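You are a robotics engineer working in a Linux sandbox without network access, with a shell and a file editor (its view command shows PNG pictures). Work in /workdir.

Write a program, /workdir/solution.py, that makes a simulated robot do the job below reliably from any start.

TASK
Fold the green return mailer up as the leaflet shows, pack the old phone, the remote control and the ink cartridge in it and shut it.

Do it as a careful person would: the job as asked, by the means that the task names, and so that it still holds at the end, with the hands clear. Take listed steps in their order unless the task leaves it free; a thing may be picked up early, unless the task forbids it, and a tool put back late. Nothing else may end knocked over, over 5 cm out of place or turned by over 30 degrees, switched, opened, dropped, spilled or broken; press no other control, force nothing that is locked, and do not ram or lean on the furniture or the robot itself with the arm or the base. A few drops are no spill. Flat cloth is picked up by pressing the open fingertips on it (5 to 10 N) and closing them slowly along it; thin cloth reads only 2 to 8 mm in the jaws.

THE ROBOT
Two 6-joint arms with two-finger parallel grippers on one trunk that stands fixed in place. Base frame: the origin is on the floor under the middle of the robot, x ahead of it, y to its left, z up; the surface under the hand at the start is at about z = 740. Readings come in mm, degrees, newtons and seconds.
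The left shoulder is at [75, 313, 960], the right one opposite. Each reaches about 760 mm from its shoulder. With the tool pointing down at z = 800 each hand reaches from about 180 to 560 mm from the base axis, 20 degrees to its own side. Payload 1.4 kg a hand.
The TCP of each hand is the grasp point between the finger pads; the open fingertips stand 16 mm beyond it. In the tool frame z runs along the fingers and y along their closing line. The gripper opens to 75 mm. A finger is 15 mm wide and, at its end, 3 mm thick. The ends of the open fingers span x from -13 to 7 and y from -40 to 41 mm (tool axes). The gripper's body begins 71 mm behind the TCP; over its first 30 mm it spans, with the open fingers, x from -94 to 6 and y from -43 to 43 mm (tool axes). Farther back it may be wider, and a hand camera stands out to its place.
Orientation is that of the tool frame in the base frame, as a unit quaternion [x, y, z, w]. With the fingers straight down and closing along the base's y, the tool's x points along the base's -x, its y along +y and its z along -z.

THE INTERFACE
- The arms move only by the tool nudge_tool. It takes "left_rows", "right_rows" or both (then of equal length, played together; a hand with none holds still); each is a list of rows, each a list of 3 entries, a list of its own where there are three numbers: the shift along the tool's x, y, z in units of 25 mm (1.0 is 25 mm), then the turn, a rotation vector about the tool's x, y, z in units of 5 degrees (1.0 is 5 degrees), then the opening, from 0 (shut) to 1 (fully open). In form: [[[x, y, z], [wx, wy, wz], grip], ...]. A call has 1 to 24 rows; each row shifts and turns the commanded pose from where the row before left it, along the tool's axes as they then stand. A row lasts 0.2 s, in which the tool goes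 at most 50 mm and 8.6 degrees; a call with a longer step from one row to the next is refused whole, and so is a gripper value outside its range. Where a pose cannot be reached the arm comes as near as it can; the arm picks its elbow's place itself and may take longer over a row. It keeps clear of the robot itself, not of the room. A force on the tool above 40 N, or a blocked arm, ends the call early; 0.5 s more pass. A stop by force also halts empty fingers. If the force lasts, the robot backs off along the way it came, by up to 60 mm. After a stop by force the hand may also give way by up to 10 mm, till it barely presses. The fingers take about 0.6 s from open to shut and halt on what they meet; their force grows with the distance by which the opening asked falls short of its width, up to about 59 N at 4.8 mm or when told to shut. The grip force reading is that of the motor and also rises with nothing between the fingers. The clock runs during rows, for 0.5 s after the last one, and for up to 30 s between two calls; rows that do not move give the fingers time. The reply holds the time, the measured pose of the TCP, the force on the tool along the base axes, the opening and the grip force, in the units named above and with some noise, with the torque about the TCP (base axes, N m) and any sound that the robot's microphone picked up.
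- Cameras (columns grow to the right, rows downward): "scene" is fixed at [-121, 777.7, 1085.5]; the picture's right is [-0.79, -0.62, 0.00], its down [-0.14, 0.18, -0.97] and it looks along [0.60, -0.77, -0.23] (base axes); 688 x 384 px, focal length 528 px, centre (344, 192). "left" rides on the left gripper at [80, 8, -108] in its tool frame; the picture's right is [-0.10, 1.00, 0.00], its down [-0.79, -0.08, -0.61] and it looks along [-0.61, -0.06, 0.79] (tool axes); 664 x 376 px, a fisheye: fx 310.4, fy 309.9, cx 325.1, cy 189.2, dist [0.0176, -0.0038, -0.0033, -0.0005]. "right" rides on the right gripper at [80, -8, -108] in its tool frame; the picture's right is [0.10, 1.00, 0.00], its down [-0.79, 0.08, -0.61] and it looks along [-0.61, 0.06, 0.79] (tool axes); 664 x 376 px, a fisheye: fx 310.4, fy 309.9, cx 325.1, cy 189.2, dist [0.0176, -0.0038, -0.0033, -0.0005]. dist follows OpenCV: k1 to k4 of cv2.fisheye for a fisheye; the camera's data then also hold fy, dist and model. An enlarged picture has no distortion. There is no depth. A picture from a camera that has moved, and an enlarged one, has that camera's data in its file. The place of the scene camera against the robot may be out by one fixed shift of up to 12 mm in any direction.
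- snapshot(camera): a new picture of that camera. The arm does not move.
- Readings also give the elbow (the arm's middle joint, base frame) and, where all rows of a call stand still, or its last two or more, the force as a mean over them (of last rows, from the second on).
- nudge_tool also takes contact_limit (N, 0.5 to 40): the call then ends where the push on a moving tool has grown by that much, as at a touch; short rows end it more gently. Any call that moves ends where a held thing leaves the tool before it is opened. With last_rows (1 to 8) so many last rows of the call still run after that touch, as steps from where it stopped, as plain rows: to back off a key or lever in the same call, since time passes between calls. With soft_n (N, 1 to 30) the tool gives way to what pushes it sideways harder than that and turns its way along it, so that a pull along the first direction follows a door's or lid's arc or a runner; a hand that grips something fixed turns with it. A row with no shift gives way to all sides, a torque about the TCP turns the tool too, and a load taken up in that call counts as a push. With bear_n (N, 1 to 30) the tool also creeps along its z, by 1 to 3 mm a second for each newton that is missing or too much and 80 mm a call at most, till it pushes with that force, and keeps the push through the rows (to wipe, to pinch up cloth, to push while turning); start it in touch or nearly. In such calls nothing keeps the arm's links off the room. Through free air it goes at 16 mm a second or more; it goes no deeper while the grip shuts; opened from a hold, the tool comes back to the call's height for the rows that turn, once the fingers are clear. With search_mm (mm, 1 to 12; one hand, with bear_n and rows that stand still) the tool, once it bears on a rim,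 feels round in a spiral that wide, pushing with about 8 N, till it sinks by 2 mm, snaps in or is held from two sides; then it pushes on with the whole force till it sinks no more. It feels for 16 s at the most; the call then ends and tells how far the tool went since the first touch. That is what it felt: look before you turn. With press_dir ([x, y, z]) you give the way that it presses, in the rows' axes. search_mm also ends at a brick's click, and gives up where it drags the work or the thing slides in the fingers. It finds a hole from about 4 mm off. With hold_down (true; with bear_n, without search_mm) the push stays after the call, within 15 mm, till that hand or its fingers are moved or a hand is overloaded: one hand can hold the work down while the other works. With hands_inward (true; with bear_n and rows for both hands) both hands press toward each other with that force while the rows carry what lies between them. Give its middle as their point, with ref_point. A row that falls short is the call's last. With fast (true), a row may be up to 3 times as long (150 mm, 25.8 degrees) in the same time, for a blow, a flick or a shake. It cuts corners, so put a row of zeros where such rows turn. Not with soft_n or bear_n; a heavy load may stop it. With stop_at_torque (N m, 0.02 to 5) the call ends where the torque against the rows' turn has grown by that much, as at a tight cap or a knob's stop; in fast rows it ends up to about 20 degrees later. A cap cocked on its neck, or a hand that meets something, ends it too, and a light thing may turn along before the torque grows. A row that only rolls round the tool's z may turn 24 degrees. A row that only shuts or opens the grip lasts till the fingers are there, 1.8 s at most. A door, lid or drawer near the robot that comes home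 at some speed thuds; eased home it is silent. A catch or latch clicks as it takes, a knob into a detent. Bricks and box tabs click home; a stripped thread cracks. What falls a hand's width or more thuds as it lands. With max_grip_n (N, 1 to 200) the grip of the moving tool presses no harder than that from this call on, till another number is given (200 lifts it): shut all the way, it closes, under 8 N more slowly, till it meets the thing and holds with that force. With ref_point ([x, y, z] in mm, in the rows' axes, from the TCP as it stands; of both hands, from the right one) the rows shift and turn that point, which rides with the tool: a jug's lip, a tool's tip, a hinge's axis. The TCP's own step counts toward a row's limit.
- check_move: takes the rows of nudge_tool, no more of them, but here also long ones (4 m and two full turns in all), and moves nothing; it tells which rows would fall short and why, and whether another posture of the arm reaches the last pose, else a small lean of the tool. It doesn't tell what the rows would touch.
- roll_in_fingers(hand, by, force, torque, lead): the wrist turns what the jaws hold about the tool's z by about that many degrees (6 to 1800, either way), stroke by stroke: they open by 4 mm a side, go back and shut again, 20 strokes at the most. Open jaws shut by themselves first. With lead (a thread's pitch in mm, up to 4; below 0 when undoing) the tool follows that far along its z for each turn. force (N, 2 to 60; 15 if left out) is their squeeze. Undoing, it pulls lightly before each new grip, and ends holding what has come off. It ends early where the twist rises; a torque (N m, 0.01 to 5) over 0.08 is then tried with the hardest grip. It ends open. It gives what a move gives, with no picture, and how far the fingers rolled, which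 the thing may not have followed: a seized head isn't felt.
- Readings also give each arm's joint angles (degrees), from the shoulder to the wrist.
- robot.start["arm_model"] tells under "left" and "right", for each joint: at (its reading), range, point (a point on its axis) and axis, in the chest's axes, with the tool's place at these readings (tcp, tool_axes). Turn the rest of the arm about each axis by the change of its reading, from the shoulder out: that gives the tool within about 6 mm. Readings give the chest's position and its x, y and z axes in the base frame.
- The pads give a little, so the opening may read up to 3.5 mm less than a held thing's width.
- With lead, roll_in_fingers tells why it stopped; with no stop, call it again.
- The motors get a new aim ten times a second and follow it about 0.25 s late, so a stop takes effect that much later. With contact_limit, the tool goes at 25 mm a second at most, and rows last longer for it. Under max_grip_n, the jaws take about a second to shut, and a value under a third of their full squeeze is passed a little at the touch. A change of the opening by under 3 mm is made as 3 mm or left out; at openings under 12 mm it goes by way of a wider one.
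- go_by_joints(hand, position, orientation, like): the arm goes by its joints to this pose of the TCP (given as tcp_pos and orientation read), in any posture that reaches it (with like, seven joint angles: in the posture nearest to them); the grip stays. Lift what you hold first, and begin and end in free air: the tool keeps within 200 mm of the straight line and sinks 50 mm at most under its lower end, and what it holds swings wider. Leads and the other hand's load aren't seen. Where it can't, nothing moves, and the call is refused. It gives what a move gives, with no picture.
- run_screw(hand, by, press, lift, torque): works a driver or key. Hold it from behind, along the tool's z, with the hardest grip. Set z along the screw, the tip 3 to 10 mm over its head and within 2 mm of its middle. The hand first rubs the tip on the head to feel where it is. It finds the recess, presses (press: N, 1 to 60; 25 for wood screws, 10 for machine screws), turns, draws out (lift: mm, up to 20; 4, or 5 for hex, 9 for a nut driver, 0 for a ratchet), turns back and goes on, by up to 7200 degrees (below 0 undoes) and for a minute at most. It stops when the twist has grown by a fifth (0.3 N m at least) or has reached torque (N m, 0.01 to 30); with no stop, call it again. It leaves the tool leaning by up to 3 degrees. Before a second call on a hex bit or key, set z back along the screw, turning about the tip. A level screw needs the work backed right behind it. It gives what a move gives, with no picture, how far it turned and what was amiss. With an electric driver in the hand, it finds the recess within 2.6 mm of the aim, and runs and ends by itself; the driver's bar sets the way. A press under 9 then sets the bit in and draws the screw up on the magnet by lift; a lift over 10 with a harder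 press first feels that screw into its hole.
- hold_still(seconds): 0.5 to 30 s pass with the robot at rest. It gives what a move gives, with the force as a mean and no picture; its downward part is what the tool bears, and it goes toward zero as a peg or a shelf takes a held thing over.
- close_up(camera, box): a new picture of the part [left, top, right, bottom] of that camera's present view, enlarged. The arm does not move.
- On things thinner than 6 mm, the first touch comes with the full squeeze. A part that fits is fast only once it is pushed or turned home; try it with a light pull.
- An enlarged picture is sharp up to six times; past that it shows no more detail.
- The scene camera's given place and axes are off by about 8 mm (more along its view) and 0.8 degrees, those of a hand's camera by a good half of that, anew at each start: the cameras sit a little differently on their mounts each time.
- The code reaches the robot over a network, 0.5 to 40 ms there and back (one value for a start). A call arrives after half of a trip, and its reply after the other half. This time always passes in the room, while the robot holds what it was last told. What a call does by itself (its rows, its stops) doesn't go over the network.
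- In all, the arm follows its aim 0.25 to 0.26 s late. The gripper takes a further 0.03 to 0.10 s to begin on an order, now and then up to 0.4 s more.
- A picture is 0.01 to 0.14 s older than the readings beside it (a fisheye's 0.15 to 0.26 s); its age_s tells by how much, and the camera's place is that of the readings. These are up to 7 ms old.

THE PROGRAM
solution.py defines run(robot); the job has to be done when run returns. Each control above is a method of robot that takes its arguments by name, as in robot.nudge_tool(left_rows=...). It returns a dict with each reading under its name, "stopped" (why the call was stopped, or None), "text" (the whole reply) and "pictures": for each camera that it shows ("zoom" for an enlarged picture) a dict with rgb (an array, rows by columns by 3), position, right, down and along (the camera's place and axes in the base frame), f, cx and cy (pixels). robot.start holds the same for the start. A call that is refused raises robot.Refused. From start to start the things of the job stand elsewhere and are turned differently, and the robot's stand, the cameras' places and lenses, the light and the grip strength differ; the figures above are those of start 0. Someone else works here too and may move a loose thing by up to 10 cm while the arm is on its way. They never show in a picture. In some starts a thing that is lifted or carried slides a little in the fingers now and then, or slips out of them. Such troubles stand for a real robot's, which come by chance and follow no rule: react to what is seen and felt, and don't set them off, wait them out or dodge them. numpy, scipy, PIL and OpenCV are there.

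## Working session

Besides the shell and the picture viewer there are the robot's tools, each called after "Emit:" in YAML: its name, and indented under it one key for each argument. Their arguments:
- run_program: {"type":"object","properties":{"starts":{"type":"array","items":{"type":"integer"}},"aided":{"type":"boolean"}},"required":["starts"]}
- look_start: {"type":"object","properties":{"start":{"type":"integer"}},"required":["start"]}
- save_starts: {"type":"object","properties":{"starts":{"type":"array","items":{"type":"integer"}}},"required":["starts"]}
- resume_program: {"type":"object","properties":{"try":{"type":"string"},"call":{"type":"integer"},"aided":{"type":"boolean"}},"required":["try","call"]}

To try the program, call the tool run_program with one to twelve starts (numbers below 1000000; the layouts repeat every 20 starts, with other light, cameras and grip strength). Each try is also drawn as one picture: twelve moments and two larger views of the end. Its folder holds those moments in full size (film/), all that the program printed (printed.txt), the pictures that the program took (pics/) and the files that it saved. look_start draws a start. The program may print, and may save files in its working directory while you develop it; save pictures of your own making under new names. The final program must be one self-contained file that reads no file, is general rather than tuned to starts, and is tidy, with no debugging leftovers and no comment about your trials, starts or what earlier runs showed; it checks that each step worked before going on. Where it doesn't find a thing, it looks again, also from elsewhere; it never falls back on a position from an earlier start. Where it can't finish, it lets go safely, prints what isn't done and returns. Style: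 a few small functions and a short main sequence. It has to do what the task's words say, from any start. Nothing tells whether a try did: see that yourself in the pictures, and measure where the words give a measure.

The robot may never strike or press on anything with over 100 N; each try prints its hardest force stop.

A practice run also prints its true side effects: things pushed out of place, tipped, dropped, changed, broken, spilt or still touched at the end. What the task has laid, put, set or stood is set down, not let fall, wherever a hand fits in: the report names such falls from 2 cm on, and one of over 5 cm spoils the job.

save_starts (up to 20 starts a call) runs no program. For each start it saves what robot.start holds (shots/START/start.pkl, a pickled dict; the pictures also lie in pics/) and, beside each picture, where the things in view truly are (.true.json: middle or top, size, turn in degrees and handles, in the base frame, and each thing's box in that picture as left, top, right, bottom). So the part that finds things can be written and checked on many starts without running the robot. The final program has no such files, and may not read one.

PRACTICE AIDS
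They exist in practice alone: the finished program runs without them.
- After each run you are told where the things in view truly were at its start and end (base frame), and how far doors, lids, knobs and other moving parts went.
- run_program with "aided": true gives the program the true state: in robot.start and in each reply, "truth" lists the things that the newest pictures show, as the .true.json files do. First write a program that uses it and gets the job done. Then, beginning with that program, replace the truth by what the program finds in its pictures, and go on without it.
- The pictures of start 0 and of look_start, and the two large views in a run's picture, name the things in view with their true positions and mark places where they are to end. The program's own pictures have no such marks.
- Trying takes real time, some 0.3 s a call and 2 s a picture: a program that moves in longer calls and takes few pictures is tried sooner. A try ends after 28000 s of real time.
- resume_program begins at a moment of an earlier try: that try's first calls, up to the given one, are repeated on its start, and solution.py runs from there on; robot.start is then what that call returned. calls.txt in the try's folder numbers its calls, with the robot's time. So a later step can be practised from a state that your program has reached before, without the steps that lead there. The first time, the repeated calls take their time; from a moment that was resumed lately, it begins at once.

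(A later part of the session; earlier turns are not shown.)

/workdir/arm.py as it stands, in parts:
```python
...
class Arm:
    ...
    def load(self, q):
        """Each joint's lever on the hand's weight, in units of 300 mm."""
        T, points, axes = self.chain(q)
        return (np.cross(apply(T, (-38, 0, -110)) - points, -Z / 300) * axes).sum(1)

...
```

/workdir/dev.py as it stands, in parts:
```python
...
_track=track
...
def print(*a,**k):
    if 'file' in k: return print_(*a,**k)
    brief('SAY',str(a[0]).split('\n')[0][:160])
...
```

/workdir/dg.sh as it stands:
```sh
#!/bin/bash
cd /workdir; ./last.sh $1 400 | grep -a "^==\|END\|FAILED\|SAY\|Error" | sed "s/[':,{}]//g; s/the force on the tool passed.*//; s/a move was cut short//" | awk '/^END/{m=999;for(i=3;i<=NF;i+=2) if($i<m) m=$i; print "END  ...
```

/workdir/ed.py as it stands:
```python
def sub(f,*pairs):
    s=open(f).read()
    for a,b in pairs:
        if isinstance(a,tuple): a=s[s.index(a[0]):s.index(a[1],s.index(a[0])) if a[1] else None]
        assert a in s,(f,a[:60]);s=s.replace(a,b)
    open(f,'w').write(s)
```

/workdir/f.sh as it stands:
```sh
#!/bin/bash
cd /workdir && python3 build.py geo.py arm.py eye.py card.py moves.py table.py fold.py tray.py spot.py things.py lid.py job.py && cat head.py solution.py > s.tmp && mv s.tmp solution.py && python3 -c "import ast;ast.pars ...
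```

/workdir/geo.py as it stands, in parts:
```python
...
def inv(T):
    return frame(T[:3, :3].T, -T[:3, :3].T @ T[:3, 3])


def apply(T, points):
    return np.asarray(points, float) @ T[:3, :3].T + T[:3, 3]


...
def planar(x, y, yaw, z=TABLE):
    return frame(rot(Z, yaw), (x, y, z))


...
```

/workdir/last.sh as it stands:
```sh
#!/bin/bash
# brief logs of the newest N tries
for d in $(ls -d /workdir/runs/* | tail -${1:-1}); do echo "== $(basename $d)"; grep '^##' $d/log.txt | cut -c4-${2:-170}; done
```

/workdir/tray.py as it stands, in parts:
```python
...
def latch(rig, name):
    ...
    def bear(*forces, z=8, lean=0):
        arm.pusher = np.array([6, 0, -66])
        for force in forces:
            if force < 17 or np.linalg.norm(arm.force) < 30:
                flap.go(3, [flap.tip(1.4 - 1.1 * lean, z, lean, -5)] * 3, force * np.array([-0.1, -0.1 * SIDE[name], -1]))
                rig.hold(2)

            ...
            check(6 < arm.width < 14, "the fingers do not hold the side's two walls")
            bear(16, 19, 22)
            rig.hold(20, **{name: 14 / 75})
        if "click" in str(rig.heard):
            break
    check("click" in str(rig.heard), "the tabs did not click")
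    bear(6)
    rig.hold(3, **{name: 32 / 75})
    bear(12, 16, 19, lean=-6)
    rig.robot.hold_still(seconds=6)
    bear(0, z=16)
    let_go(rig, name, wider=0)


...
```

```bash
cd /workdir && ./dg.sh 116; cat spot.py
```

```text
== 077_start42
== 078_start42
END n16 min 80
== 079_start78
SAY rolling the right side the tabs did not click
SAY rolling the right side the tabs did not click
SAY building the right side the mailer is not to be seen as it should be
SAY rolling the right side the mailer is not to be seen as it should be
SAY rolling the right side the tabs did not click
SAY building the right side the mailer is not to be seen as it should be
SAY rolling the right side the tabs did not click
SAY building the right side the mailer is not to be seen as it should be
SAY rolling the right side the mailer is not to be seen as it should be
SAY building the right side the mailer is not to be seen as it should be
FAILED building the right side [(build_tray 1218) (attempt 791) (check 23)]
== 079_start82
SAY packing the remote control the remote control is not where it was seen
SAY packing the remote control the remote control is not where it was seen
SAY packing the remote control the remote control is not where it was seen
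END n16 min 87
== 079_start87
SAY packing the remote control the remote control is not where it was seen
SAY packing the remote control the remote control is not where it was seen
SAY packing the remote control the remote control is not where it was seen
SAY packing the remote control the remote control is not where it was seen
SAY packing the remote control the remote control is not where it was seen
SAY packing the remote control the remote control is not where it was seen
SAY packing the remote control the remote control is not where it was seen
SAY packing the remote control the remote control is not where it was seen
SAY packing the remote control the remote control is not where it was seen
SAY packing the remote control the remote control is not where it was seen
SAY packing the remote control the remote control is not where it was seen
FAILED packing the remote control and the ink cartridge [(pack 1463)]
== 079_start92
SAY folding the front wall  [(right 3 "row 3 the arm would meet the robots body; short by 5.0 mm and 0.0 degrees; no clear posture rea
SAY folding the front wall  ["row 3 (row 3 the arm would meet the robots body; short by 4.0 mm and 0.0 degrees)"]
SAY folding the front wall  [(right 3 "row 3 the arm would meet the robots body; short by 5.0 mm and 0.0 degrees; no clear posture rea
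SAY folding the front wall  ["row 3 (row 3 the arm would meet the robots body; short by 3.0 mm and 0.0 degrees)"]
FAILED folding the front wall [(crease_flaps 1096) (attempt 791) (check 23)]
== 079_start96
SAY packing the remote control the remote control is not where it was seen
SAY packing the remote control the remote control is not where it was seen
SAY packing the remote control the remote control is not where it was seen
SAY packing the remote control the remote control is not where it was seen
SAY packing the remote control the remote control is not where it was seen
SAY packing the remote control the remote control is not where it was seen
SAY packing the remote control the remote control is not where it was seen
SAY packing the remote control the remote control is not where it was seen
SAY packing the remote control the remote control is not where it was seen
SAY packing the remote control the remote control is not where it was seen
FAILED packing the remote control [(pack 1463)]
== 079_start99
SAY rolling the left side the tabs did not click
END n16 min 88
== 080_start78
== 081_start78
== 082_start78
== 083_start78
== 084_start100
END n16 min 88
== 084_start101
END n16 min 88
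== 084_start103
SAY packing the ink cartridge the ink cartridge is not where it was seen
END n16 min 88
== 084_start106
SAY rolling the left side  stopped in row 1 (left hand) 
END n16 min 88
== 084_start108
SAY creasing the left wing  stopped in row 6 (left hand) the arm was blocked (hand on something outside); the commanded pose is now the measu
SAY creasing the left wing  stopped in row 6 (left hand) the arm was blocked; the commanded pose is now the measured one
SAY creasing the left wing  stopped in row 6 (left hand) the arm was blocked; the commanded pose is now the measured one
SAY creasing the left wing  stopped in row 6 (left hand) the arm was blocked (hand on something outside); the commanded pose is now the measu
FAILED creasing the left wing [(close 1599) (attempt 792) (check 23)]
== 084_start109
END n16 min 88
== 084_start110
END n16 min 87
== 084_start112
SAY folding the front wall  ["row 7 (row 7 the arm would meet the robots body; short by 3.0 mm and 0.0 degrees)"]
SAY folding the front wall  [(left 1 2 3 "row 1 the arm would meet the robots body; short by 11.0 mm and 2.0 degrees; no clear postu
SAY folding the front wall  [(left 1 2 3 "row 1 the arm would meet the robots body; short by 9.0 mm and 1.0 degrees; no clear postur
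SAY folding the front wall  [(left 1 2 3 "row 1 the arm would meet the robots body; short by 9.0 mm and 1.0 degrees; no clear postur
FAILED folding the front wall [(crease_flaps 1108) (attempt 792) (check 23)]
== 084_start114
SAY folding the front wall  [(left 3 "row 3 the arm would meet the robots body; short by 6.0 mm and 0.0 degrees; no clear posture reac
SAY folding the front wall  [(left 1 2 3 "row 1 the arm would meet the robots body; short by 5.0 mm and 1.0 degrees; no clear postur
SAY folding the front wall  [(left 2 3 "row 2 the arm would meet the robots body; short by 5.0 mm and 0.0 degrees; no clear posture r
SAY folding the front wall  [(left 3 "row 3 the arm would meet the robots body; short by 6.0 mm and 0.0 degrees; no clear posture reac
FAILED folding the front wall [(crease_flaps 1108) (attempt 792) (check 23)]
== 084_start117
END n16 min 88
== 085_start112
END n11 min 0
== 086_start104
SAY creasing the right wing  [row 2 (row 2 the arm would meet the other arm; short by 4.0 mm and 0.0 degrees)]
FAILED it found no way there; nothing moved [(close 1611) (attempt 790) (back_off 806)]
== 086_start108
END n16 min 88
== 086_start112
SAY folding the front wall  [(right 10 11 row 10 the arm would meet the other arm; short by 11.0 mm and 0.0 degrees; another posture 
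SAY folding the front wall  [(right 10 11 row 10 the arm would meet the other arm; short by 12.0 mm and 1.0 degrees; another posture 
SAY folding the front wall  [(right 10 row 10 the arm would meet the other arm; short by 11.0 mm and 0.0 degrees; another posture of t
SAY folding the front wall  [(right 10 row 10 the arm would meet the other arm; short by 11.0 mm and 0.0 degrees; another posture of t
FAILED folding the front wall [(crease_flaps 1113) (attempt 792) (check 23)]
== 086_start113
FAILED the mailer is not to be seen as it should be [(pack 1486) (track 1714) (track 778)]
== 086_start114
SAY packing the old phone the old phone is not where it was seen
SAY creasing the right wing  [(right 2 row 2 the arm would meet the other arm; short by 4.0 mm and 0.0 degrees; no clear posture reach
SAY shutting the lid the left hand cannot reach [ 316. -184.  954.]
SAY shutting the lid the left hand cannot reach [ 295. -231.  894.]
FAILED shutting the lid [(close 1615) (attempt 792) (check 23)]
== 086_start115
END n16 min 88
== 086_start116
SAY creasing the right wing  [row 3 (row 3 the arm would meet the other arm; short by 4.0 mm and 0.0 degrees)]
FAILED it found no way there; nothing moved [(close 1611) (attempt 790) (back_off 806)]
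== 086_start118
SAY folding the left back ear the flap did not come up
SAY folding the left back ear the flap did not come up
SAY folding the right back ear  stopped in row 3 (right hand) 
END n16 min 88
== 087_start122
END n16 min 88
== 087_start124
SAY folding the left back ear the flap did not come up
SAY rolling the right side the tabs did not click
END n16 min 88
== 087_start125
END n16 min 88
== 087_start127
SAY rolling the left side the tabs did not click
END n16 min 87
== 087_start131
SAY rolling the right side  stopped in row 1 (right hand) 
END n16 min 88
== 087_start132
SAY folding the front wall  [(left 4 5 6 7 8 9 row 4 the arm would meet the other arm; short by 5.0 mm and 1.0 degrees; another p
SAY folding the front wall  [(left 5 6 7 8 row 5 the arm would meet the other arm; short by 26.0 mm and 6.0 degrees; another postur
SAY folding the front wall  [(left 5 6 7 8 9 10 11 row 5 the arm would meet the other arm; short by 11.0 mm and 3.0 degrees; ano
SAY folding the front wall  [(left 5 6 7 8 row 5 the arm would meet the other arm; short by 17.0 mm and 4.0 degrees; another postur
FAILED folding the front wall [(crease_flaps 1118) (attempt 795) (check 24)]
== 087_start133
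SAY folding the front wall  ["row 3 (row 3 the arm would meet the robots body; short by 3.0 mm and 0.0 degrees)"]
SAY folding the front wall  stopped in row 1 (left hand) 
SAY packing the ink cartridge the ink cartridge is not where it was seen
SAY packing the ink cartridge the ink cartridge is not where it was seen
SAY packing the ink cartridge the ink cartridge is not where it was seen
SAY packing the ink cartridge the ink cartridge is not where it was seen
SAY packing the ink cartridge the ink cartridge is not where it was seen
SAY packing the ink cartridge  stopped in row 5 (left hand) 
SAY packing the ink cartridge the ink cartridge is not where it was seen
SAY packing the ink cartridge the ink cartridge is not where it was seen
SAY packing the ink cartridge the ink cartridge is not where it was seen
SAY packing the ink cartridge the ink cartridge is not where it was seen
FAILED packing the ink cartridge [(pack 1494)]
== 087_start134
END n16 min 88
== 087_start136
SAY creasing the right wing  [(right 2 row 2 the arm would meet the other arm; short by 4.0 mm and 1.0 degrees; no clear posture reach
SAY creasing the right wing  [row 3 (row 3 the arm would meet the other arm; short by 4.0 mm and 0.0 degrees)]
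SAY creasing the right wing  [row 4 (row 4 the arm would meet the other arm; short by 4.0 mm and 0.0 degrees)]
SAY creasing the right wing  [row 4 (row 4 the arm would meet the other arm; short by 3.0 mm and 0.0 degrees)]
FAILED creasing the right wing [(close 1627) (attempt 795) (check 24)]
== 087_start139
END n16 min 88
== 088_start136
END n11 min 0
== 089_start136
END n0 min 999
== 090_start136
FAILED the left hand cannot reach [ 330.   32. 1006.] [(pack 1479) (search_table 1362) (move 328)]
== 091_start133
SAY packing the ink cartridge  stopped in row 5 (left hand) 
SAY packing the ink cartridge the ink cartridge is not where it was seen
SAY packing the ink cartridge the ink cartridge is not where it was seen
SAY packing the ink cartridge  stopped in row 5 (left hand) 
SAY packing the ink cartridge the ink cartridge is not where it was seen
SAY packing the ink cartridge the ink cartridge is not where it was seen
SAY packing the ink cartridge the ink cartridge is not where it was seen
SAY packing the ink cartridge the ink cartridge is not where it was seen
SAY packing the ink cartridge the ink cartridge is not where it was seen
SAY packing the ink cartridge the ink cartridge is not where it was seen
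SAY packing the ink cartridge  stopped in row 5 (left hand) 
SAY packing the ink cartridge  stopped in row 5 (left hand) 
FAILED packing the old phone and the remote control and the ink cartridge [(pack 1495)]
== 092_start132
SAY folding the front wall  ["row 3 (row 3 the arm would meet the robots body; short by 3.0 mm and 0.0 degrees)"]
END n16 min 88
== 093_start133
END n16 min -1
== 094_start133
FAILED the left hand cannot reach [ 446.  276. 1068.] [(lift 720) (move 328) (play 301)]
== 095_start133
END n16 min -1
== 096_start133
END n16 min -1
== 097_start133
== 098_start133
FAILED the left hand cannot reach [ 607.  321. 1002.] [(lift 720) (move 328) (play 301)]
== 099_start133
END n16 min -1
== 100_start133
END n16 min -1
== 101_start144
SAY folding the left back ear the flap did not come up
SAY folding the left back ear the flap did not come up
SAY folding the right back ear the flap did not come up
SAY building the right side the fingers found no card
SAY building the right side the fingers found no card
SAY building the right side the fingers found no card
SAY building the right side the fingers found no card
FAILED building the right side [(build_tray 1246) (attempt 795) (check 24)]
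== 101_start148
SAY folding the left back ear the flap did not come up
SAY rolling the left side  ["row 1 (row 1 the arm cant take that pose from this posture; short by 0.0 mm and 3.0 degrees)"]
END n16 min 88
== 101_start152
SAY folding the front wall the left hand cannot reach [425. 246. 928.]
SAY folding the front wall the left hand cannot reach [425. 247. 928.]
SAY folding the front wall the left hand cannot reach [425. 247. 928.]
SAY folding the front wall the left hand cannot reach [425. 247. 928.]
FAILED folding the front wall [(crease_flaps 1118) (attempt 795) (check 24)]
== 101_start153
END n16 min 88
== 101_start154
END n16 min 88
== 101_start159
SAY packing the remote control the thing slipped out
END n16 min 88
== 101_start164
SAY packing the ink cartridge the thing slipped out
END n16 min 88
== 102_start144
END n16 min -1
== 103_start144
END n16 min -1
== 104_start152
SAY folding the right back ear  stopped in row 3 (right hand) 
END n16 min 88
== 105_start152
SAY folding the front wall  [(right 8 9 10 11 row 8 the arm would meet the other arm; short by 12.0 mm and 1.0 degrees; another pos
SAY folding the front wall  [(right 8 9 10 11 row 8 the arm would meet the other arm; short by 12.0 mm and 1.0 degrees; another pos
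SAY folding the front wall  [(right 8 9 10 11 row 8 the arm would meet the other arm; short by 12.0 mm and 1.0 degrees; another pos
SAY folding the front wall  [(right 8 9 10 11 row 8 the arm would meet the other arm; short by 12.0 mm and 1.0 degrees; another pos
SAY folding the front wall  [(right 8 9 10 11 row 8 the arm would meet the other arm; short by 12.0 mm and 1.0 degrees; another pos
FAILED folding the front wall [(crease_flaps 1118) (attempt 795) (check 24)]
== 106_start152
END n16 min -1
== 107_start160
SAY folding the left back ear the flap did not come up
SAY folding the left back ear the flap did not come up
END n16 min 88
== 107_start161
SAY folding the left back ear the flap did not come up
SAY folding the left back ear the flap did not come up
SAY folding the left back ear the flap did not come up
END n16 min 88
== 107_start162
SAY packing the old phone the old phone is not where it was seen
END n16 min 88
== 107_start166
END n16 min 87
== 107_start169
END n16 min 88
== 107_start170
END n16 min 88
== 107_start176
SAY folding the right back ear the flap did not come up
END n16 min 88
== 107_start178
SAY rolling the left side  stopped in row 1 (left hand) 
END n16 min 88
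== 108_start161
END n16 min -1
== 109_start180
== 109_start181
== 109_start182
== 109_start183
== 109_start184
== 109_start185
== 109_start186
== 109_start187
== 109_start188
== 109_start189
== 110_start181
SAY folding the left back ear the flap did not come up
END n16 min 88
== 110_start186
END n16 min 88
== 110_start187
SAY folding the right back ear  stopped in row 3 (left hand) 
SAY packing the ink cartridge the ink cartridge is not where it was seen
END n16 min 88
== 111_start187
END n16 min -1
== 112_start187
END n16 min 0
== 113_start187
END n16 min 0
== 114_start181
END n15 min 0
== 115_start190
END n16 min 82
== 115_start191
SAY bringing the blank into place the left hand cannot reach [495.  50. 799.]
SAY folding the left back ear the flap did not come up
END n16 min 88
== 115_start192
END n16 min 88
== 115_start193
SAY rolling the left side  stopped in row 1 (left hand) 
SAY rolling the left side  stopped in row 1 (left hand) 
END n16 min 88
== 115_start194
SAY rolling the right side  stopped in row 1 (right hand) 
END n16 min 88
== 115_start195
END n16 min 88
== 115_start196
SAY rolling the right side  stopped in row 1 (right hand) 
SAY rolling the right side  stopped in row 1 (right hand) 
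SAY creasing the left wing the right hand cannot reach [ 421. -219.  997.]
SAY creasing the left wing the right hand cannot reach [ 421. -219.  997.]
SAY creasing the left wing the right hand cannot reach [ 421. -219.  997.]
END n16 min 88
== 115_start197
FAILED the right hand cannot reach [ 376. -294.  914.] [(pack 1519) (lies_in_tray 1496) (move 329)]
== 115_start198
END n16 min 88
== 115_start199
SAY folding the front wall  stopped in row 11 (right hand) 
SAY rolling the right side  stopped in row 1 (right hand) 
SAY packing the old phone the old phone is not where it was seen
END n16 min 88
== 115_start207
END n16 min 88
== 115_start227
SAY packing the old phone the old phone slipped out
SAY packing the old phone the old phone is not in the fingers
END n16 min 88
== 116_start230
SAY packing the remote control the remote control is not under the finger
END n16 min 87
== 116_start231
END n16 min 87
== 116_start233
END n16 min 87
== 116_start234
END n16 min 87
== 116_start235
SAY rolling the right side  ["row 1 (row 1 the arm cant take that pose from this posture; short by 0.0 mm and 4.0 degrees)"]
SAY packing the ink cartridge the ink cartridge is not under the finger
END n16 min 88
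== 116_start236
SAY rolling the left side  ["row 1 (row 1 the arm cant take that pose from this posture; short by 0.0 mm and 4.0 degrees)"]
END n16 min 88
== 116_start237
SAY folding the right back ear  stopped in row 3 (left hand) 
END n16 min 87
== 116_start239
END n16 min 87
== 116_start244
SAY packing the old phone the old phone is not under the finger
END n16 min 87
== 116_start248
SAY rolling the left side  ["row 1 (row 1 the arm cant take that pose from this posture; short by 0.0 mm and 3.0 degrees)"]
END n16 min 88
== 116_start251
SAY folding the front wall the flap did not come up
SAY folding the left back ear  stopped in row 3 (left hand) 
END n16 min 87
== 116_start255
SAY rolling the right side  ["row 1 (row 1 the arm cant take that pose from this posture; short by 0.0 mm and 4.0 degrees)"]
END n16 min 88
from tray import *
# ------------------------------------------------------- finding the things

THICK = 16.0
WOOD, DARK_GREEN, BLACK = (130, 110, 80), (25, 50, 35), (35, 35, 35)
LOOKS = {  # each top as rectangles: from and to along it, from and to across it, colour
    "old phone": [(-51, 51, -22, 22, BLACK), (-48, -6, -18, 18, (105, 105, 100)), (9, 42, -17, 17, (95, 105, 85)),
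                  (-2, 5, -17, -6, (130, 35, 30)), (-2, 5, -4, 4, (140, 140, 140)), (-2, 5, 6, 17, (40, 100, 50))],
    "remote control": [(-55, 55, -19, 19, (100, 98, 97)), (12, 35, -7, 7, (45, 45, 45)), (16, 31, -11, 11, (45, 45, 45)),
                       *[(u, u + 7, v, v + 7, (40, 40, 40)) for u in (-42, -30, -18, -6) for v in (-14, -4, 7)],
                       (20, 27, -3, 4, (135, 135, 135)), (44, 53, 4, 13, (140, 35, 30))],
    "ink cartridge": [(-36, 36, -24, 24, (180, 172, 162)), (-27, -12, -14, 14, (125, 120, 115)), (36, 41, -2, 18, BLACK),
                      (-3, 9, -16, 16, (115, 110, 105)), (14, 33, -21, 21, (30, 120, 145))]}


def tones(rgb):
    """Brightness and two tints, as logarithms, so that the light only shifts them."""
    return np.log(np.float32(rgb) + 6) @ np.float32([[0.33, 1, 0], [0.33, -1, -1.5], [0.33, 0, 1.5]])


def portrait(thing, places, ground, sides=(0, 0)):
    """The tones at places on and round a thing whose sides show by that much, and which places count."""
    canvas, (*_, length, _, width, body) = np.full((160, 160, 3), ground, np.float32), LOOKS[thing][0]
    for shift in np.linspace(0, sides, 12).round().astype(int):
        cv2.rectangle(canvas, 80 + shift[::-1] - (width, length), 79 + shift[::-1] + (width, length), np.multiply(body, 0.7), -1)
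    for u0, u1, v0, v1, colour in LOOKS[thing]:
        canvas[80 + u0:80 + u1, 80 + v0:80 + v1] = colour
    counts = np.all(np.abs(places) <= np.add(LOOKS[thing][0][1:4:2], 8), axis=-1)
    return sample(cv2.GaussianBlur(tones(canvas), (0, 0), 2.5), places[..., ::-1] + 79.5), np.float32(counts)


def grid(length, width, step):
    return np.moveaxis(np.mgrid[-length:length + 1:step, -width:width + 1:step], 0, 2).astype(float)


def view(picture, pose, places, reach=15):
    """The tones that a picture shows at places in a pose's plane, less their mean, and whether it shows them."""
    if "tones" not in picture:
        picture["tones"] = tones(cv2.GaussianBlur(picture["rgb"], (0, 0), 1))
    points = apply(picture["into"] @ pose, places @ np.eye(2, 3))
    pixels = project(picture, points)
    seen = sample(picture["clear"], pixels) * (points[..., 2] > 0)
    return centred(sample(picture["tones"], pixels), seen, reach), seen


def centred(patch, seen, reach=15):
    """A patch less its mean nearby, which takes out shadows and sheen."""
    mean = cv2.blur(patch * seen[..., None], (reach, reach)) / (cv2.blur(seen, (reach, reach))[..., None] + 1e-3)
    return (patch - mean) * seen[..., None]


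def likeness(picture, thing, start):
    """How much the picture looks like the thing at the best pose near the given x, y and heading, and that pose."""
    places = grid(*np.add(LOOKS[thing][0][1:4:2], 7), 2)
    eye = inv(picture["into"] @ planar(*start))[:3, 3]
    model = portrait(thing, places, picture.get("ground", WOOD), THICK * eye[:2] / eye[2])[0]

    def score(x):
        patch, seen = view(picture, planar(*x, TABLE + THICK), places)
        a, b = cv2.GaussianBlur(patch, (0, 0), 1), centred(model, seen)
        return 2 * np.sum(a * b) / (np.sum(a * a + b * b) + 1) * min(1, seen.mean() + 0.2)

    x = climb(score, start, (3, 1))
    return score(x), x


def sightings(picture, thing, edge):
    """The places in a picture that look most like the thing, each with its likeness."""
    top, seen = view(picture, planar(0, 0, 0, TABLE + THICK), CELLS, 41)
    fit = ((cv2.blur(seen, (11, 11)) > 0.85) & (CELLS[..., 1] < edge))[15:-15, 15:-15]
    best = []
    for angle in range(0, 360, 20):
        model, counts = portrait(thing, grid(15 * CELL, 15 * CELL, CELL) @ rot(Z, angle)[:2, :2], picture.get("ground", WOOD))
        match = np.nan_to_num(cv2.matchTemplate(top, model, cv2.TM_CCOEFF_NORMED, mask=counts), posinf=0) * fit
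        i, j = np.unravel_index(match.argmax(), match.shape)
        best.append((match[i, j], *CELLS[i + 15, j + 15], angle))
    return [likeness(picture, thing, start[1:]) for start in sorted(best)[-4:]]


def find(rig, pictures, thing, near=None):
    """The pose of a thing if the pictures show it; a pose where it is expected is tried too."""
    tried = [sighting for picture in pictures for sighting in sightings(picture, thing, rig.edge)]
    if near is not None:
        tried.append(likeness(pictures[0], thing, (*near[:2, 3], heading(near))))
    score, x = max(tried, key=lambda sighting: sighting[0])
    return planar(*x) if score > 0.6 else Nonegrep: /workdir/runs/109_start180/log.txt: No such file or directory
grep: /workdir/runs/109_start181/log.txt: No such file or directory
grep: /workdir/runs/109_start182/log.txt: No such file or directory
grep: /workdir/runs/109_start183/log.txt: No such file or directory
grep: /workdir/runs/109_start184/log.txt: No such file or directory
grep: /workdir/runs/109_start185/log.txt: No such file or directory
grep: /workdir/runs/109_start186/log.txt: No such file or directory
grep: /workdir/runs/109_start187/log.txt: No such file or directory
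grep: /workdir/runs/109_start188/log.txt: No such file or directory
grep: /workdir/runs/109_start189/log.txt: No such file or directory
```

```bash
cd /workdir && for r in 230 235 244; do echo == $r; grep -a -B7 -A3 "not under the finger" runs/116_start$r/log.txt | cut -c1-150; done; for r in 235 248; do echo == $r; grep -a -B6 -A3 "cant take\|can't take" runs/116_start$r/log.txt | cut -c1-150 | head -14; done
```

```text
== 230
958 set_down<tow L[198 153 18] o[-4 0 -6] w32.0 cont=[472 102 748 159 0]
959 settle<set_down L[198 153 16] o[-4 0 -8] w20.5 R[-65 -247 219] o[0 0 -1] w74.9 
960 settle<set_down L[200 155 19] o[-2 2 -5] w0.0 
961 settle<set_down L[201 152 22] o[-1 -1 -2] w0.0 
962 set_down<tow L[200 152 16] o[-2 -1 -2] w0.0 
964 set_down<tow L[194 155 3] o[-8 2 -14] w0.0 
965 set_down<tow L[193 155 1] o[-9 3 -16] w0.0 
## SAY packing the remote control: the remote control is not under the finger
966 let_go<back_off L[194 155 2] o[0 0 1] w0.0 R[-65 -247 219] o[0 0 -1] w74.9 
967 let_go<back_off L[191 150 3] o[-2 -5 2] w74.9 R[-65 -247 219] o[0 0 0] w74.9 
969 let_go<back_off L[174 159 67] o[2 -1 -2] w74.9 
== 235
1010 set_down<tow L[244 257 22] o[-3 0 -3] w30.6 
1011 settle<set_down L[247 257 22] o[-1 -1 -3] w18.5 R[-34 -252 219] o[-1 0 -1] w74.6 
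1012 settle<set_down L[247 259 23] o[0 2 -1] w0.0 
1014 settle<set_down L[245 256 23] o[-2 -1 -1] w0.0 
1015 set_down<tow L[244 257 15] o[-3 -1 -2] w0.0 
1016 set_down<tow L[238 257 4] o[-9 -1 -14] w0.0 
1017 set_down<tow L[237 256 1] o[-10 -2 -16] w0.0 
## SAY packing the ink cartridge: the ink cartridge is not under the finger
1018 let_go<back_off L[238 257 2] o[1 1 1] w0.0 R[-34 -252 219] o[-1 0 -1] w74.6 
1019 let_go<back_off L[237 244 4] o[0 -12 3] w75.0 R[-34 -252 219] o[-1 0 -1] w74.6 
1021 let_go<back_off L[212 251 67] o[2 4 -1] w75.0 
== 244
908 set_down<tow R[168 -320 20] o[-1 -2 -3] w21.1 
909 settle<set_down L[-37 254 219] o[0 0 -1] w75.1 R[168 -320 18] o[-2 -1 -5] w10.4 
910 settle<set_down R[165 -316 14] o[-4 2 -9] w0.0 
911 settle<set_down R[167 -319 20] o[-2 -1 -3] w0.0 
912 set_down<tow R[169 -320 17] o[0 -2 1] w0.0 
913 set_down<tow R[164 -319 4] o[-5 -1 -13] w0.0 
914 set_down<tow R[159 -319 -1] o[-9 0 -17] w0.0 
## SAY packing the old phone: the old phone is not under the finger
916 let_go<back_off L[-37 254 219] o[0 0 -1] w75.1 R[160 -318 0] o[1 1 1] w0.0 
917 let_go<back_off L[-37 254 219] o[0 0 -1] w75.1 R[160 -317 2] o[1 1 3] w74.4 
918 let_go<back_off R[151 -316 67] o[0 -1 -4] w74.4 
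== 235
838 latch<roll_and_latch L[11 96 28] o[1 1 -1] w9.2 R[6 -95 12] o[-9 -1 0] w9.4 f[-6 -1 27] 
843 latch<roll_and_latch L[11 96 28] o[1 1 -1] w9.2 R[8 -93 12] o[-7 1 0] w14.5 f[-5 -1 27] rt=91 ri=89
844 latch<roll_and_latch R[9 -93 14] o[-6 2 2] w14.5 
845 latch<roll_and_latch L[11 96 28] o[2 1 -1] w9.2 R[9 -93 14] o[-6 2 3] w14.5 
848 latch<roll_and_latch L[11 96 28] o[0 0 0] w9.2 R[10 -91 16] o[0 0 0] w32.5 
## ! latch<roll_and_latch ["right hand out of reach, approached as far as the arm can: row 1 (row 1: the arm can't tak"]
## SAY rolling the right side: a move was cut short: ["row 1 (row 1: the arm can't take that pose from this posture; short by 0.0 mm and 4.0 degrees)"
848 let_go<back_off L[11 96 28] o[0 0 0] w9.2 R[10 -91 16] o[0 0 0] w32.5 
850 let_go<back_off L[11 96 28] o[0 0 0] w9.2 R[10 -91 16] o[0 0 0] w75.0 
851 let_go<back_off R[-19 -101 62] o[-6 -11 -20] w75.0 
== 248
805 latch<roll_and_latch L[4 96 12] o[-11 1 0] w9.6 f[-7 2 29] li=96 lt=84
806 latch<roll_and_latch L[4 96 12] o[-10 1 1] w9.6 f[-7 2 29] R[12 -96 28] o[1 -2 -2] w8.8 li=94 lt=86
810 latch<roll_and_latch L[6 93 13] o[-9 -2 2] w14.6 f[-6 0 28] R[12 -97 28] o[1 -2 -2] w8.8 li=90 lt=91
812 latch<roll_and_latch L[7 93 15] o[-8 -2 3] w14.6 
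813 latch<roll_and_latch L[7 93 15] o[-8 -2 3] w14.6 R[12 -97 28] o[1 -2 -2] w8.8 
814 latch<roll_and_latch L[7 91 17] o[0 0 0] w31.6 R[12 -97 28] o[0 0 0] w8.8 
## ! latch<roll_and_latch ["left hand out of reach, approached as far as the arm can: row 1 (row 1: the arm can't take"]
## SAY rolling the left side: a move was cut short: ["row 1 (row 1: the arm can't take that pose from this posture; short by 0.0 mm and 3.0 degrees)"]
815 let_go<back_off L[7 91 17] o[0 0 0] w31.6 R[12 -97 28] o[0 0 0] w8.8 
817 let_go<back_off L[7 91 17] o[0 0 0] w75.0 R[12 -97 28] o[0 0 0] w8.8 
818 let_go<back_off L[-14 99 63] o[-1 9 -21] w75.0 
```

```bash
cd /workdir && cat > inb.py <<'E'
import sys,glob,pickle,numpy as np
from geo import *
for d in sorted(glob.glob('runs/%s_*'%sys.argv[1])):
    fs=sorted(glob.glob(d+'/d*_track.pkl'),key=lambda f:int(f.split('/d')[-1].split('_')[0]))
    T=pickle.load(open(fs[-1],'rb'))['pics'][-1]['truth'];b=T['box'];B=planar(b[0],b[1],b[3])
    print(d[-3:],' '.join('%s%s t%d'%(k[0],apply(inv(B),T[k][:3]).round().astype(int).tolist(),T[k][4]) for k in('phon','cont','cart')))
E
python3 inb.py 116
```

```text
230 p[16, -7, 11] t0 c[14, 1, 27] t0 c[22, -11, 43] t0
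231 p[14, -12, 11] t0 c[12, -7, 27] t0 c[16, -10, 43] t0
233 p[13, -14, 11] t0 c[15, -5, 27] t0 c[11, -13, 43] t0
234 p[15, -7, 11] t0 c[6, -5, 43] t0 c[5, -1, 27] t0
235 p[17, -7, 11] t0 c[11, -2, 27] t0 c[12, -5, 43] t0
236 p[14, -9, 11] t0 c[18, 1, 43] t0 c[13, -2, 27] t0
237 p[12, -9, 11] t0 c[12, -11, 27] t0 c[14, -5, 43] t0
239 p[18, -11, 11] t0 c[13, -7, 27] t0 c[18, -6, 43] t0
244 p[11, -12, 11] t0 c[9, -12, 43] t0 c[10, -10, 27] t0
248 p[17, -8, 11] t0 c[20, -8, 43] t0 c[12, -8, 27] t0
251 p[12, -9, 11] t0 c[15, -7, 27] t0 c[17, -9, 43] t0
255 p[18, -8, 11] t0 c[11, -3, 43] t0 c[12, -1, 27] t0
```

```bash
cd /workdir && python3 - <<'E'
from ed import sub
sub('tray.py',
('''    bear(12, 16, 19, lean=-6)
''','''    for lean in (-6, -2):
        with contextlib.suppress(CutShort):
            bear(12, 16, 19, lean=lean)
            break
'''))
E
./f.sh && grep -n -i "truth\|pickle\|open(\|debug\|log(" solution.py; python3 -m pyflakes solution.py 2>&1 | head; wc solution.py; awk 'length>130' solution.py | wc -l; cat eye.py card.py
```

```text
433:        tint, light = np.log(rgb[..., ::2] / rgb[..., 1:2]), rgb.mean(2)
435:        wood = np.log(gripper[::2] / gripper[1]) + (0.15, -0.25)
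1310:    return np.log(np.float32(rgb) + 6) @ np.float32([[0.33, 1, 0], [0.33, -1, -1.5], [0.33, 0, 1.5]])
python3.13: No module named pyflakes
 1709 10067 76745 solution.py
5
from arm import *
# ------------------------------------------------------------------ cameras

def project(picture, points):
    """Pixels of points that are given in the camera's frame."""
    centre = (picture["cx"] - 0.5, picture["cy"] - 0.5)
    if picture.get("model") != "fisheye":
        return points[..., :2] / np.maximum(points[..., 2:], 1e-3) * picture["f"] + centre
    r = np.maximum(np.hypot(points[..., 0], points[..., 1]), 1e-9)
    t = np.minimum(np.arctan2(r, points[..., 2]), 1.6)
    scale = t * np.polyval([*picture["dist"][::-1], 1], t * t) / r
    return points[..., :2] * scale[..., None] * (picture["f"], picture["fy"]) + centre


def rays(picture, pixels):
    """Unit rays of a hand camera's pixels, in the camera's frame."""
    m = (np.asarray(pixels, float) + 0.5 - (picture["cx"], picture["cy"])) / (picture["f"], picture["fy"])
    r = t = np.maximum(np.linalg.norm(m, axis=-1), 1e-9)
    for _ in range(6):
        t = r / np.polyval([*picture["dist"][::-1], 1], t * t)
    return np.concatenate([m * (np.sin(t) / r)[..., None], np.cos(t)[..., None]], -1)


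def sample(image, pixels):
    pixels = pixels.astype(np.float32)
    return cv2.remap(image, pixels[..., 0], pixels[..., 1], cv2.INTER_LINEAR)


def colours(picture):
    """How green and how wooden each pixel is, from 0 to 1, and its brightness against the table's."""
    if "colours" not in picture:
        rgb = cv2.GaussianBlur(picture["rgb"].astype(np.float32), (0, 0), 0.7) + 2
        tint, light = np.log(rgb[..., ::2] / rgb[..., 1:2]), rgb.mean(2)
        gripper = rgb[325:365, 260:400].mean((0, 1))
        wood = np.log(gripper[::2] / gripper[1]) + (0.15, -0.25)
        for _ in range(3):
            table = np.linalg.norm(tint - wood, axis=2) < 0.14
            check(table.any(), "the camera sees no table")
            table &= light >= min(np.percentile(light, 60), np.percentile(light[table], 70))
            wood = np.median(tint[table], 0)
        red, blue = np.moveaxis(tint - wood, 2, 0)
        picture["colours"] = np.dstack([np.clip((-0.27 - red) / 0.16, 0, 1) * (blue < 0.3),
                                        np.clip((0.19 - np.hypot(red, 0.8 * blue)) / 0.08, 0, 1),
                                        light / np.median(light[table])]).astype(np.float32)
    return picture["colours"]


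# --------------------------------------------------------------- flat blank

CARD = 2.8
HALF_OUTLINE = [
    (-119, 0), (-120.5, 5.5), (-124.5, 9.5), (-129.7, 11), (-129.7, 95.3), (-127.4, 97), (-125.4, 122.8),
    (-111.4, 147), (-64, 147), (-60.1, 143), (-60.1, 97), (-57.5, 104), (-57.5, 172), (-53.2, 172.5),
    (-50.6, 249.3), (50.6, 249.3), (53.2, 172.5), (57.5, 172), (57.5, 104), (60.1, 97), (60.1, 143), (64, 147),
    (111.4, 147), (125.4, 122.8), (127.4, 97), (130.3, 94), (130.6, 88), (132.5, 88), (137.5, 105),
    (143.7, 116), (152.7, 127.4), (165.7, 139.8), (179, 150.7), (209.5, 150.7), (233.2, 87.6), (239.5, 87.4),
    (240.3, 82.4), (285.5, 82.4), (293, 80.8), (299.8, 76.4), (304.2, 69.8), (305.7, 62.4), (305.7, 0)]


def mirrored(half):
    return np.array(half + [(u, -v) for u, v in half[::-1] if v], float)


OUTLINE = mirrored(HALF_OUTLINE)


def along_edges(polygon, step):
    """Points along a polygon's sides, with their outward normals."""
    sense = np.sign(cv2.contourArea(polygon.astype(np.float32), True))
    points, normals = [], []
    for a, b in zip(polygon, np.roll(polygon, -1, 0)):
        length = np.linalg.norm(b - a)
        if length >= 6:
            n, d = max(1, int((length - 3) / step)), (b - a) / length
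            points += [(*(a + d * (1.5 + (i + 0.5) / n * (length - 3))), 0) for i in range(n)]
            normals += [(sense * d[1], -sense * d[0], 0)] * n
    return np.array(points), np.array(normals)


def fit_blank(picture, pose, spans=(30, 18, 10, 5, 3)):
    """Refine the flat blank's pose in the camera's frame on its outline: pose, covariance, edge count."""
    points, normals = along_edges(OUTLINE, 4)
    points = points + CARD * Z
    image, first = colours(picture), pose
    for span in spans:
        p = project(picture, apply(pose, points))
        along = project(picture, apply(pose, points + np.cross(Z, normals))) - p
        out = project(picture, apply(pose, points + normals)) - p
        n = along[:, ::-1] * (1, -1) / (np.linalg.norm(along, axis=1, keepdims=True) + 1e-9)
        n *= np.sign((n * out).sum(1, keepdims=True))
        s = np.arange(-span - 6, span + 6.1, 0.5)
        strip, s = sample(image, p[:, None] + s[:, None] * n[:, None]), s[12:-12]

        def mean(channel, a, b):
            return np.mean([strip[:, 12 + d:12 + d + len(s), channel] for d in range(a, b + 1)], 0)

        drop = np.clip(mean(0, -3, -1) - mean(0, 1, 3), 0, 1)
        score = drop * (mean(0, -8, -2) * mean(1, 6, 12) > 0.4) * (1 - 0.5 * np.abs(s) / span)
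        near = drop * (np.abs(s - s[score.argmax(1), None]) <= 1.5)
        seen = score.max(1) > 0.2
        if seen.sum() < 20:
            return pose, None, 0
        found = (p + n * ((near * s).sum(1) / (near.sum(1) + 1e-9))[:, None])[seen]

        def misses(x):
            moved = twist(x) @ pose
            return np.r_[((project(picture, apply(moved, points[seen])) - found) * n[seen]).sum(1),
                         gap(first, moved) / (60, 60, 60, 10, 10, 10)]

        x, left, spread = minimise(misses, np.zeros(6), max(0.5, span / 6), 2)
        pose = twist(x) @ pose
    return pose, spread, int((np.abs(left[:-6]) < 0.8).sum())


def never_dark(pictures):
    """Each pixel's greatest brightness, with green counted as bright: it is low on the hand's own fingers."""
    return np.max([colours(p) @ np.float32([0.45, 0, 1]) for p in pictures], 0)


def finger_tips(pictures, arm):
    """Pixels of the two open fingertips."""
    light = never_dark(pictures)
    tips = []
    for x, y in project(pictures[0], apply(inv(arm.given_mount), FINGER_TIPS)):
        left, top = int(x) - 45, int(y) - 45
        patch = cv2.resize(light[top:top + 115, left:left + 90], None, fx=4, fy=4, interpolation=cv2.INTER_CUBIC)
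        dark = patch < (np.percentile(patch, 2) + np.percentile(patch, 60)) / 2
        _, labels, stats, _ = cv2.connectedComponentsWithStats(dark.astype(np.uint8))
        rows, columns = np.nonzero(labels == 1 + stats[1:, cv2.CC_STAT_AREA].argmax())
        end = rows < rows.min() + 12
        tips.append((left + (columns[end].mean() + 0.5) / 4 - 0.5, top + rows.min() / 4 - 0.5))
    return np.array(tips)


FINGER_TIPS = np.array([(6, -39.4, TIP), (6, 39.4, TIP)])
ERROR_SIZE = np.array([0.7, 0.7, 0.7, 2, 2, 2, 3, 3, 2, 0.5, 0.5, 0.5, 3, 3, 3, 0.5, 0.5, 0.5])


def calibrate(rig, views, tips, box):
    """Fit both arms' errors and the blank's pose to views of the flat blank."""
    floor = np.diag([0.6, 0.6, 0.6, 0.15, 0.15, 0.15]) ** 2
    weights = [np.linalg.cholesky(np.linalg.inv(view["spread"] + floor)).T for view in views]

    def misses(x):
        for i, name in enumerate(HANDS):
            rig[name].set_errors(x[3 + 18 * i:21 + 18 * i].copy())
        out = [x[3:] / np.tile(ERROR_SIZE, 2)]
        for view, weight in zip(views, weights):
            off = inv(rig.camera(view)) @ planar(*x[:3]) @ inv(view["blank"])
            out.append(weight @ gap(np.eye(4), off))
        for name, (picture, pixels) in tips.items():
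            out.append((project(picture, apply(inv(rig[name].mount), FINGER_TIPS)) - pixels).ravel() / 0.4)
        return np.concatenate(out)

    x = np.r_[box[0, 3], box[1, 3], heading(box), rig["left"].errors, rig["right"].errors]
    x, left, _ = minimise(misses, minimise(misses, x, 30, 1)[0], 3, 2)
    return planar(*x[:3]), left

from eye import *
# ------------------------------------------------------ tracking the mailer

SIDE_PANELS = {
    "outer": ("base", 98.2, [(-57.5, 98.2), (-57.5, 171.4), (57.5, 171.4), (57.5, 98.2)]),
    "top": ("outer", 171.4, [(-54, 171.4), (-53.2, 178), (53.2, 178), (54, 171.4)]),
    "inner": ("top", 178, [(-53.2, 178), (-50.6, 249.3), (50.6, 249.3), (53.2, 178)]),
    "front ear": ("front", 95, [(-127.4, 95), (-125.4, 122.8), (-111.4, 147), (-62, 147), (-60.1, 95)]),
    "back ear": ("back", 95, [(127.4, 95), (125.4, 122.8), (111.4, 147), (62, 147), (60.1, 95)]),
    "wing": ("lid", 87, [(132.5, 87), (137.5, 105), (152.7, 127.4), (179, 150.7), (209.5, 150.7), (233.2, 87)])}
MIDDLE_PANELS = {
    "base": (None, 0, [(-56.5, 98.2), (56.5, 98.2)]),
    "front": ("base", -56.5, [(-119, 0), (-124.5, 9.5), (-129.7, 11), (-129.7, 95.3), (-56.5, 95.3)]),
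    "back": ("base", 56.5, [(56.5, 95.3), (129.6, 95.3)]),
    "lid": ("back", 129.6, [(129.6, 87.4), (239, 87.4)]),
    "tuck": ("lid", 239, [(239, 82.4), (285.5, 82.4), (299.8, 76.4), (305.7, 62.4)])}


def ring(corners, z=0.0):
    """Points along a polygon, so close together that a fisheye does not bend what lies between them."""
    corners = np.c_[corners, np.full(len(corners), z)]
    return np.vstack([np.linspace(a, b, 1 + int(np.linalg.norm(b - a) / 25), endpoint=False)
                      for a, b in zip(corners, np.roll(corners, -1, 0))])


def all_panels():
    """Each panel's parent, a point on its crease, the crease's direction and its outline in the flat blank."""
    panels = {part: (parent, np.array([u, 0, CARD / 2]), -Y if u >= 0 else Y, ring(mirrored(half)))
              for part, (parent, u, half) in MIDDLE_PANELS.items()}
    for name, s in SIDE.items():
        for part, (parent, v, corners) in SIDE_PANELS.items():
            panels[name + " " + part] = (parent if parent in MIDDLE_PANELS else name + " " + parent,
                                         np.array([0, s * v, CARD / 2]), s * X, ring(np.array(corners) * (1, s)))
    return panels


PANELS = all_panels()
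STOPS = {"outer": 91, "back": 92, "lid": 93}


def folded(box, angles):
    """The pose of each panel; a back wall's angle below 0 means that it lies flat and the base has rocked up."""
    back = angles.get("back", 0)
    poses, angles = {None: box @ hinge((56.5, 0, 0), Y, max(-back, 0))}, dict(angles, back=abs(back))
    for part, (parent, point, axis, _) in PANELS.items():
        poses[part] = poses[parent] @ hinge(point, axis, angles[part]) if angles.get(part) else poses[parent]
    return poses


def silhouette(picture, polygons):
    """The pixels that polygons in the base frame cover."""
    pixels = project(picture, apply(picture["into"], np.vstack(polygons)))
    pixels = np.round(np.clip(pixels, -2000, 2000) * 16).astype(np.int32)
    mask = np.zeros(picture["rgb"].shape[:2], np.uint8)
    for part in np.split(pixels, np.cumsum([len(p) for p in polygons])[:-1]):
        cv2.fillPoly(mask, [part], 1, shift=4)
    return mask


def mailer_mask(picture, poses):
    """The pixels of the faces that the panels turn to the camera."""
    eye = inv(picture["into"])[:3, 3]
    return silhouette(picture, [apply(poses[part], outline + CARD * Z * ((eye - poses[part][:3, 3]) @ poses[part][:3, 2] > 0))
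                                for part, (_, _, _, outline) in PANELS.items()])


def total(weights, mask):
    return cv2.mean(weights, mask)[0] * cv2.countNonZero(mask)


def climb(score, x, strides):
    """Better the score by steps along each number and along the way gone so far, with ever shorter strides."""
    x, best = np.array(x, float), score(x)
    for stride in strides:
        for _ in range(8):
            start = x
            for step in [*np.diag(stride * np.ones(len(x))), None]:
                for way in (x - start,) if step is None else (step, -step):
                    while (value := score(x + way)) > best:
                        x, best = x + way, value
            if x is start:
                break
    return x


def fit_mailer(pictures, box, angles, worked=(), anywhere=False):
    """The pose and the angles at which the mailer best covers what is green, and how well it does so."""
    parts = list(angles)
    first = np.array([box[0, 3], box[1, 3], heading(box)] + [angles[part] for part in parts])
    doubt = np.array([part in worked for part in parts], float)
    stops = np.array([STOPS.get(part.split()[-1], 125) for part in parts])
    weights = []
    for picture in pictures:
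        green, wood, light = cv2.split(colours(picture))
        foreign = np.maximum(wood, 0.4 * (light > 0.55)) * (1 if picture["clear"] is None else picture["clear"])
        weights.append(green - (1 - green) * foreign.astype(np.float32))

    def masks(x):
        poses = folded(planar(*x[:3]), dict(zip(parts, x[3:])))
        return [mailer_mask(picture, poses) for picture in pictures]

    def score(x):
        off = (x - first)[3:] ** 2
        cost = 0.5 * off / (1 + doubt * off / 300) + 100 * np.maximum(x[3:] - stops, 0)
        return sum(map(total, weights, masks(x))) - cost.sum()

    x = first
    if anywhere:
        shifts = np.arange(-160, 161, 40)
        x = max((x + np.r_[a, b, c, np.zeros(len(parts))] for a in shifts for b in shifts for c in (-25, 0, 25)), key=score)
        x = np.r_[climb(lambda y: score(np.r_[y, first[3:]]), x[:3], (16, 6)), first[3:]]
    free = np.eye(len(x))[[3 + parts.index(part) for part in worked]]
    for stride in (3, 1.5):
        tried = itertools.product(*[range(-48 * (part == "back"), 110, 6 * len(worked)) for part in worked])
        x = max([x] + [x + (angle - free @ x) @ free for angle in tried if worked], key=score)
        x = climb(score, x, (stride, stride / 3))
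    good = sum(total(np.maximum(w, 0), mask) for w, mask in zip(weights, masks(x)))
    bad = sum(total(np.maximum(-w, 0), mask) for w, mask in zip(weights, masks(x)))
    return planar(*x[:3]), dict(zip(parts, x[3:])), good / (good + bad + 1000)
```

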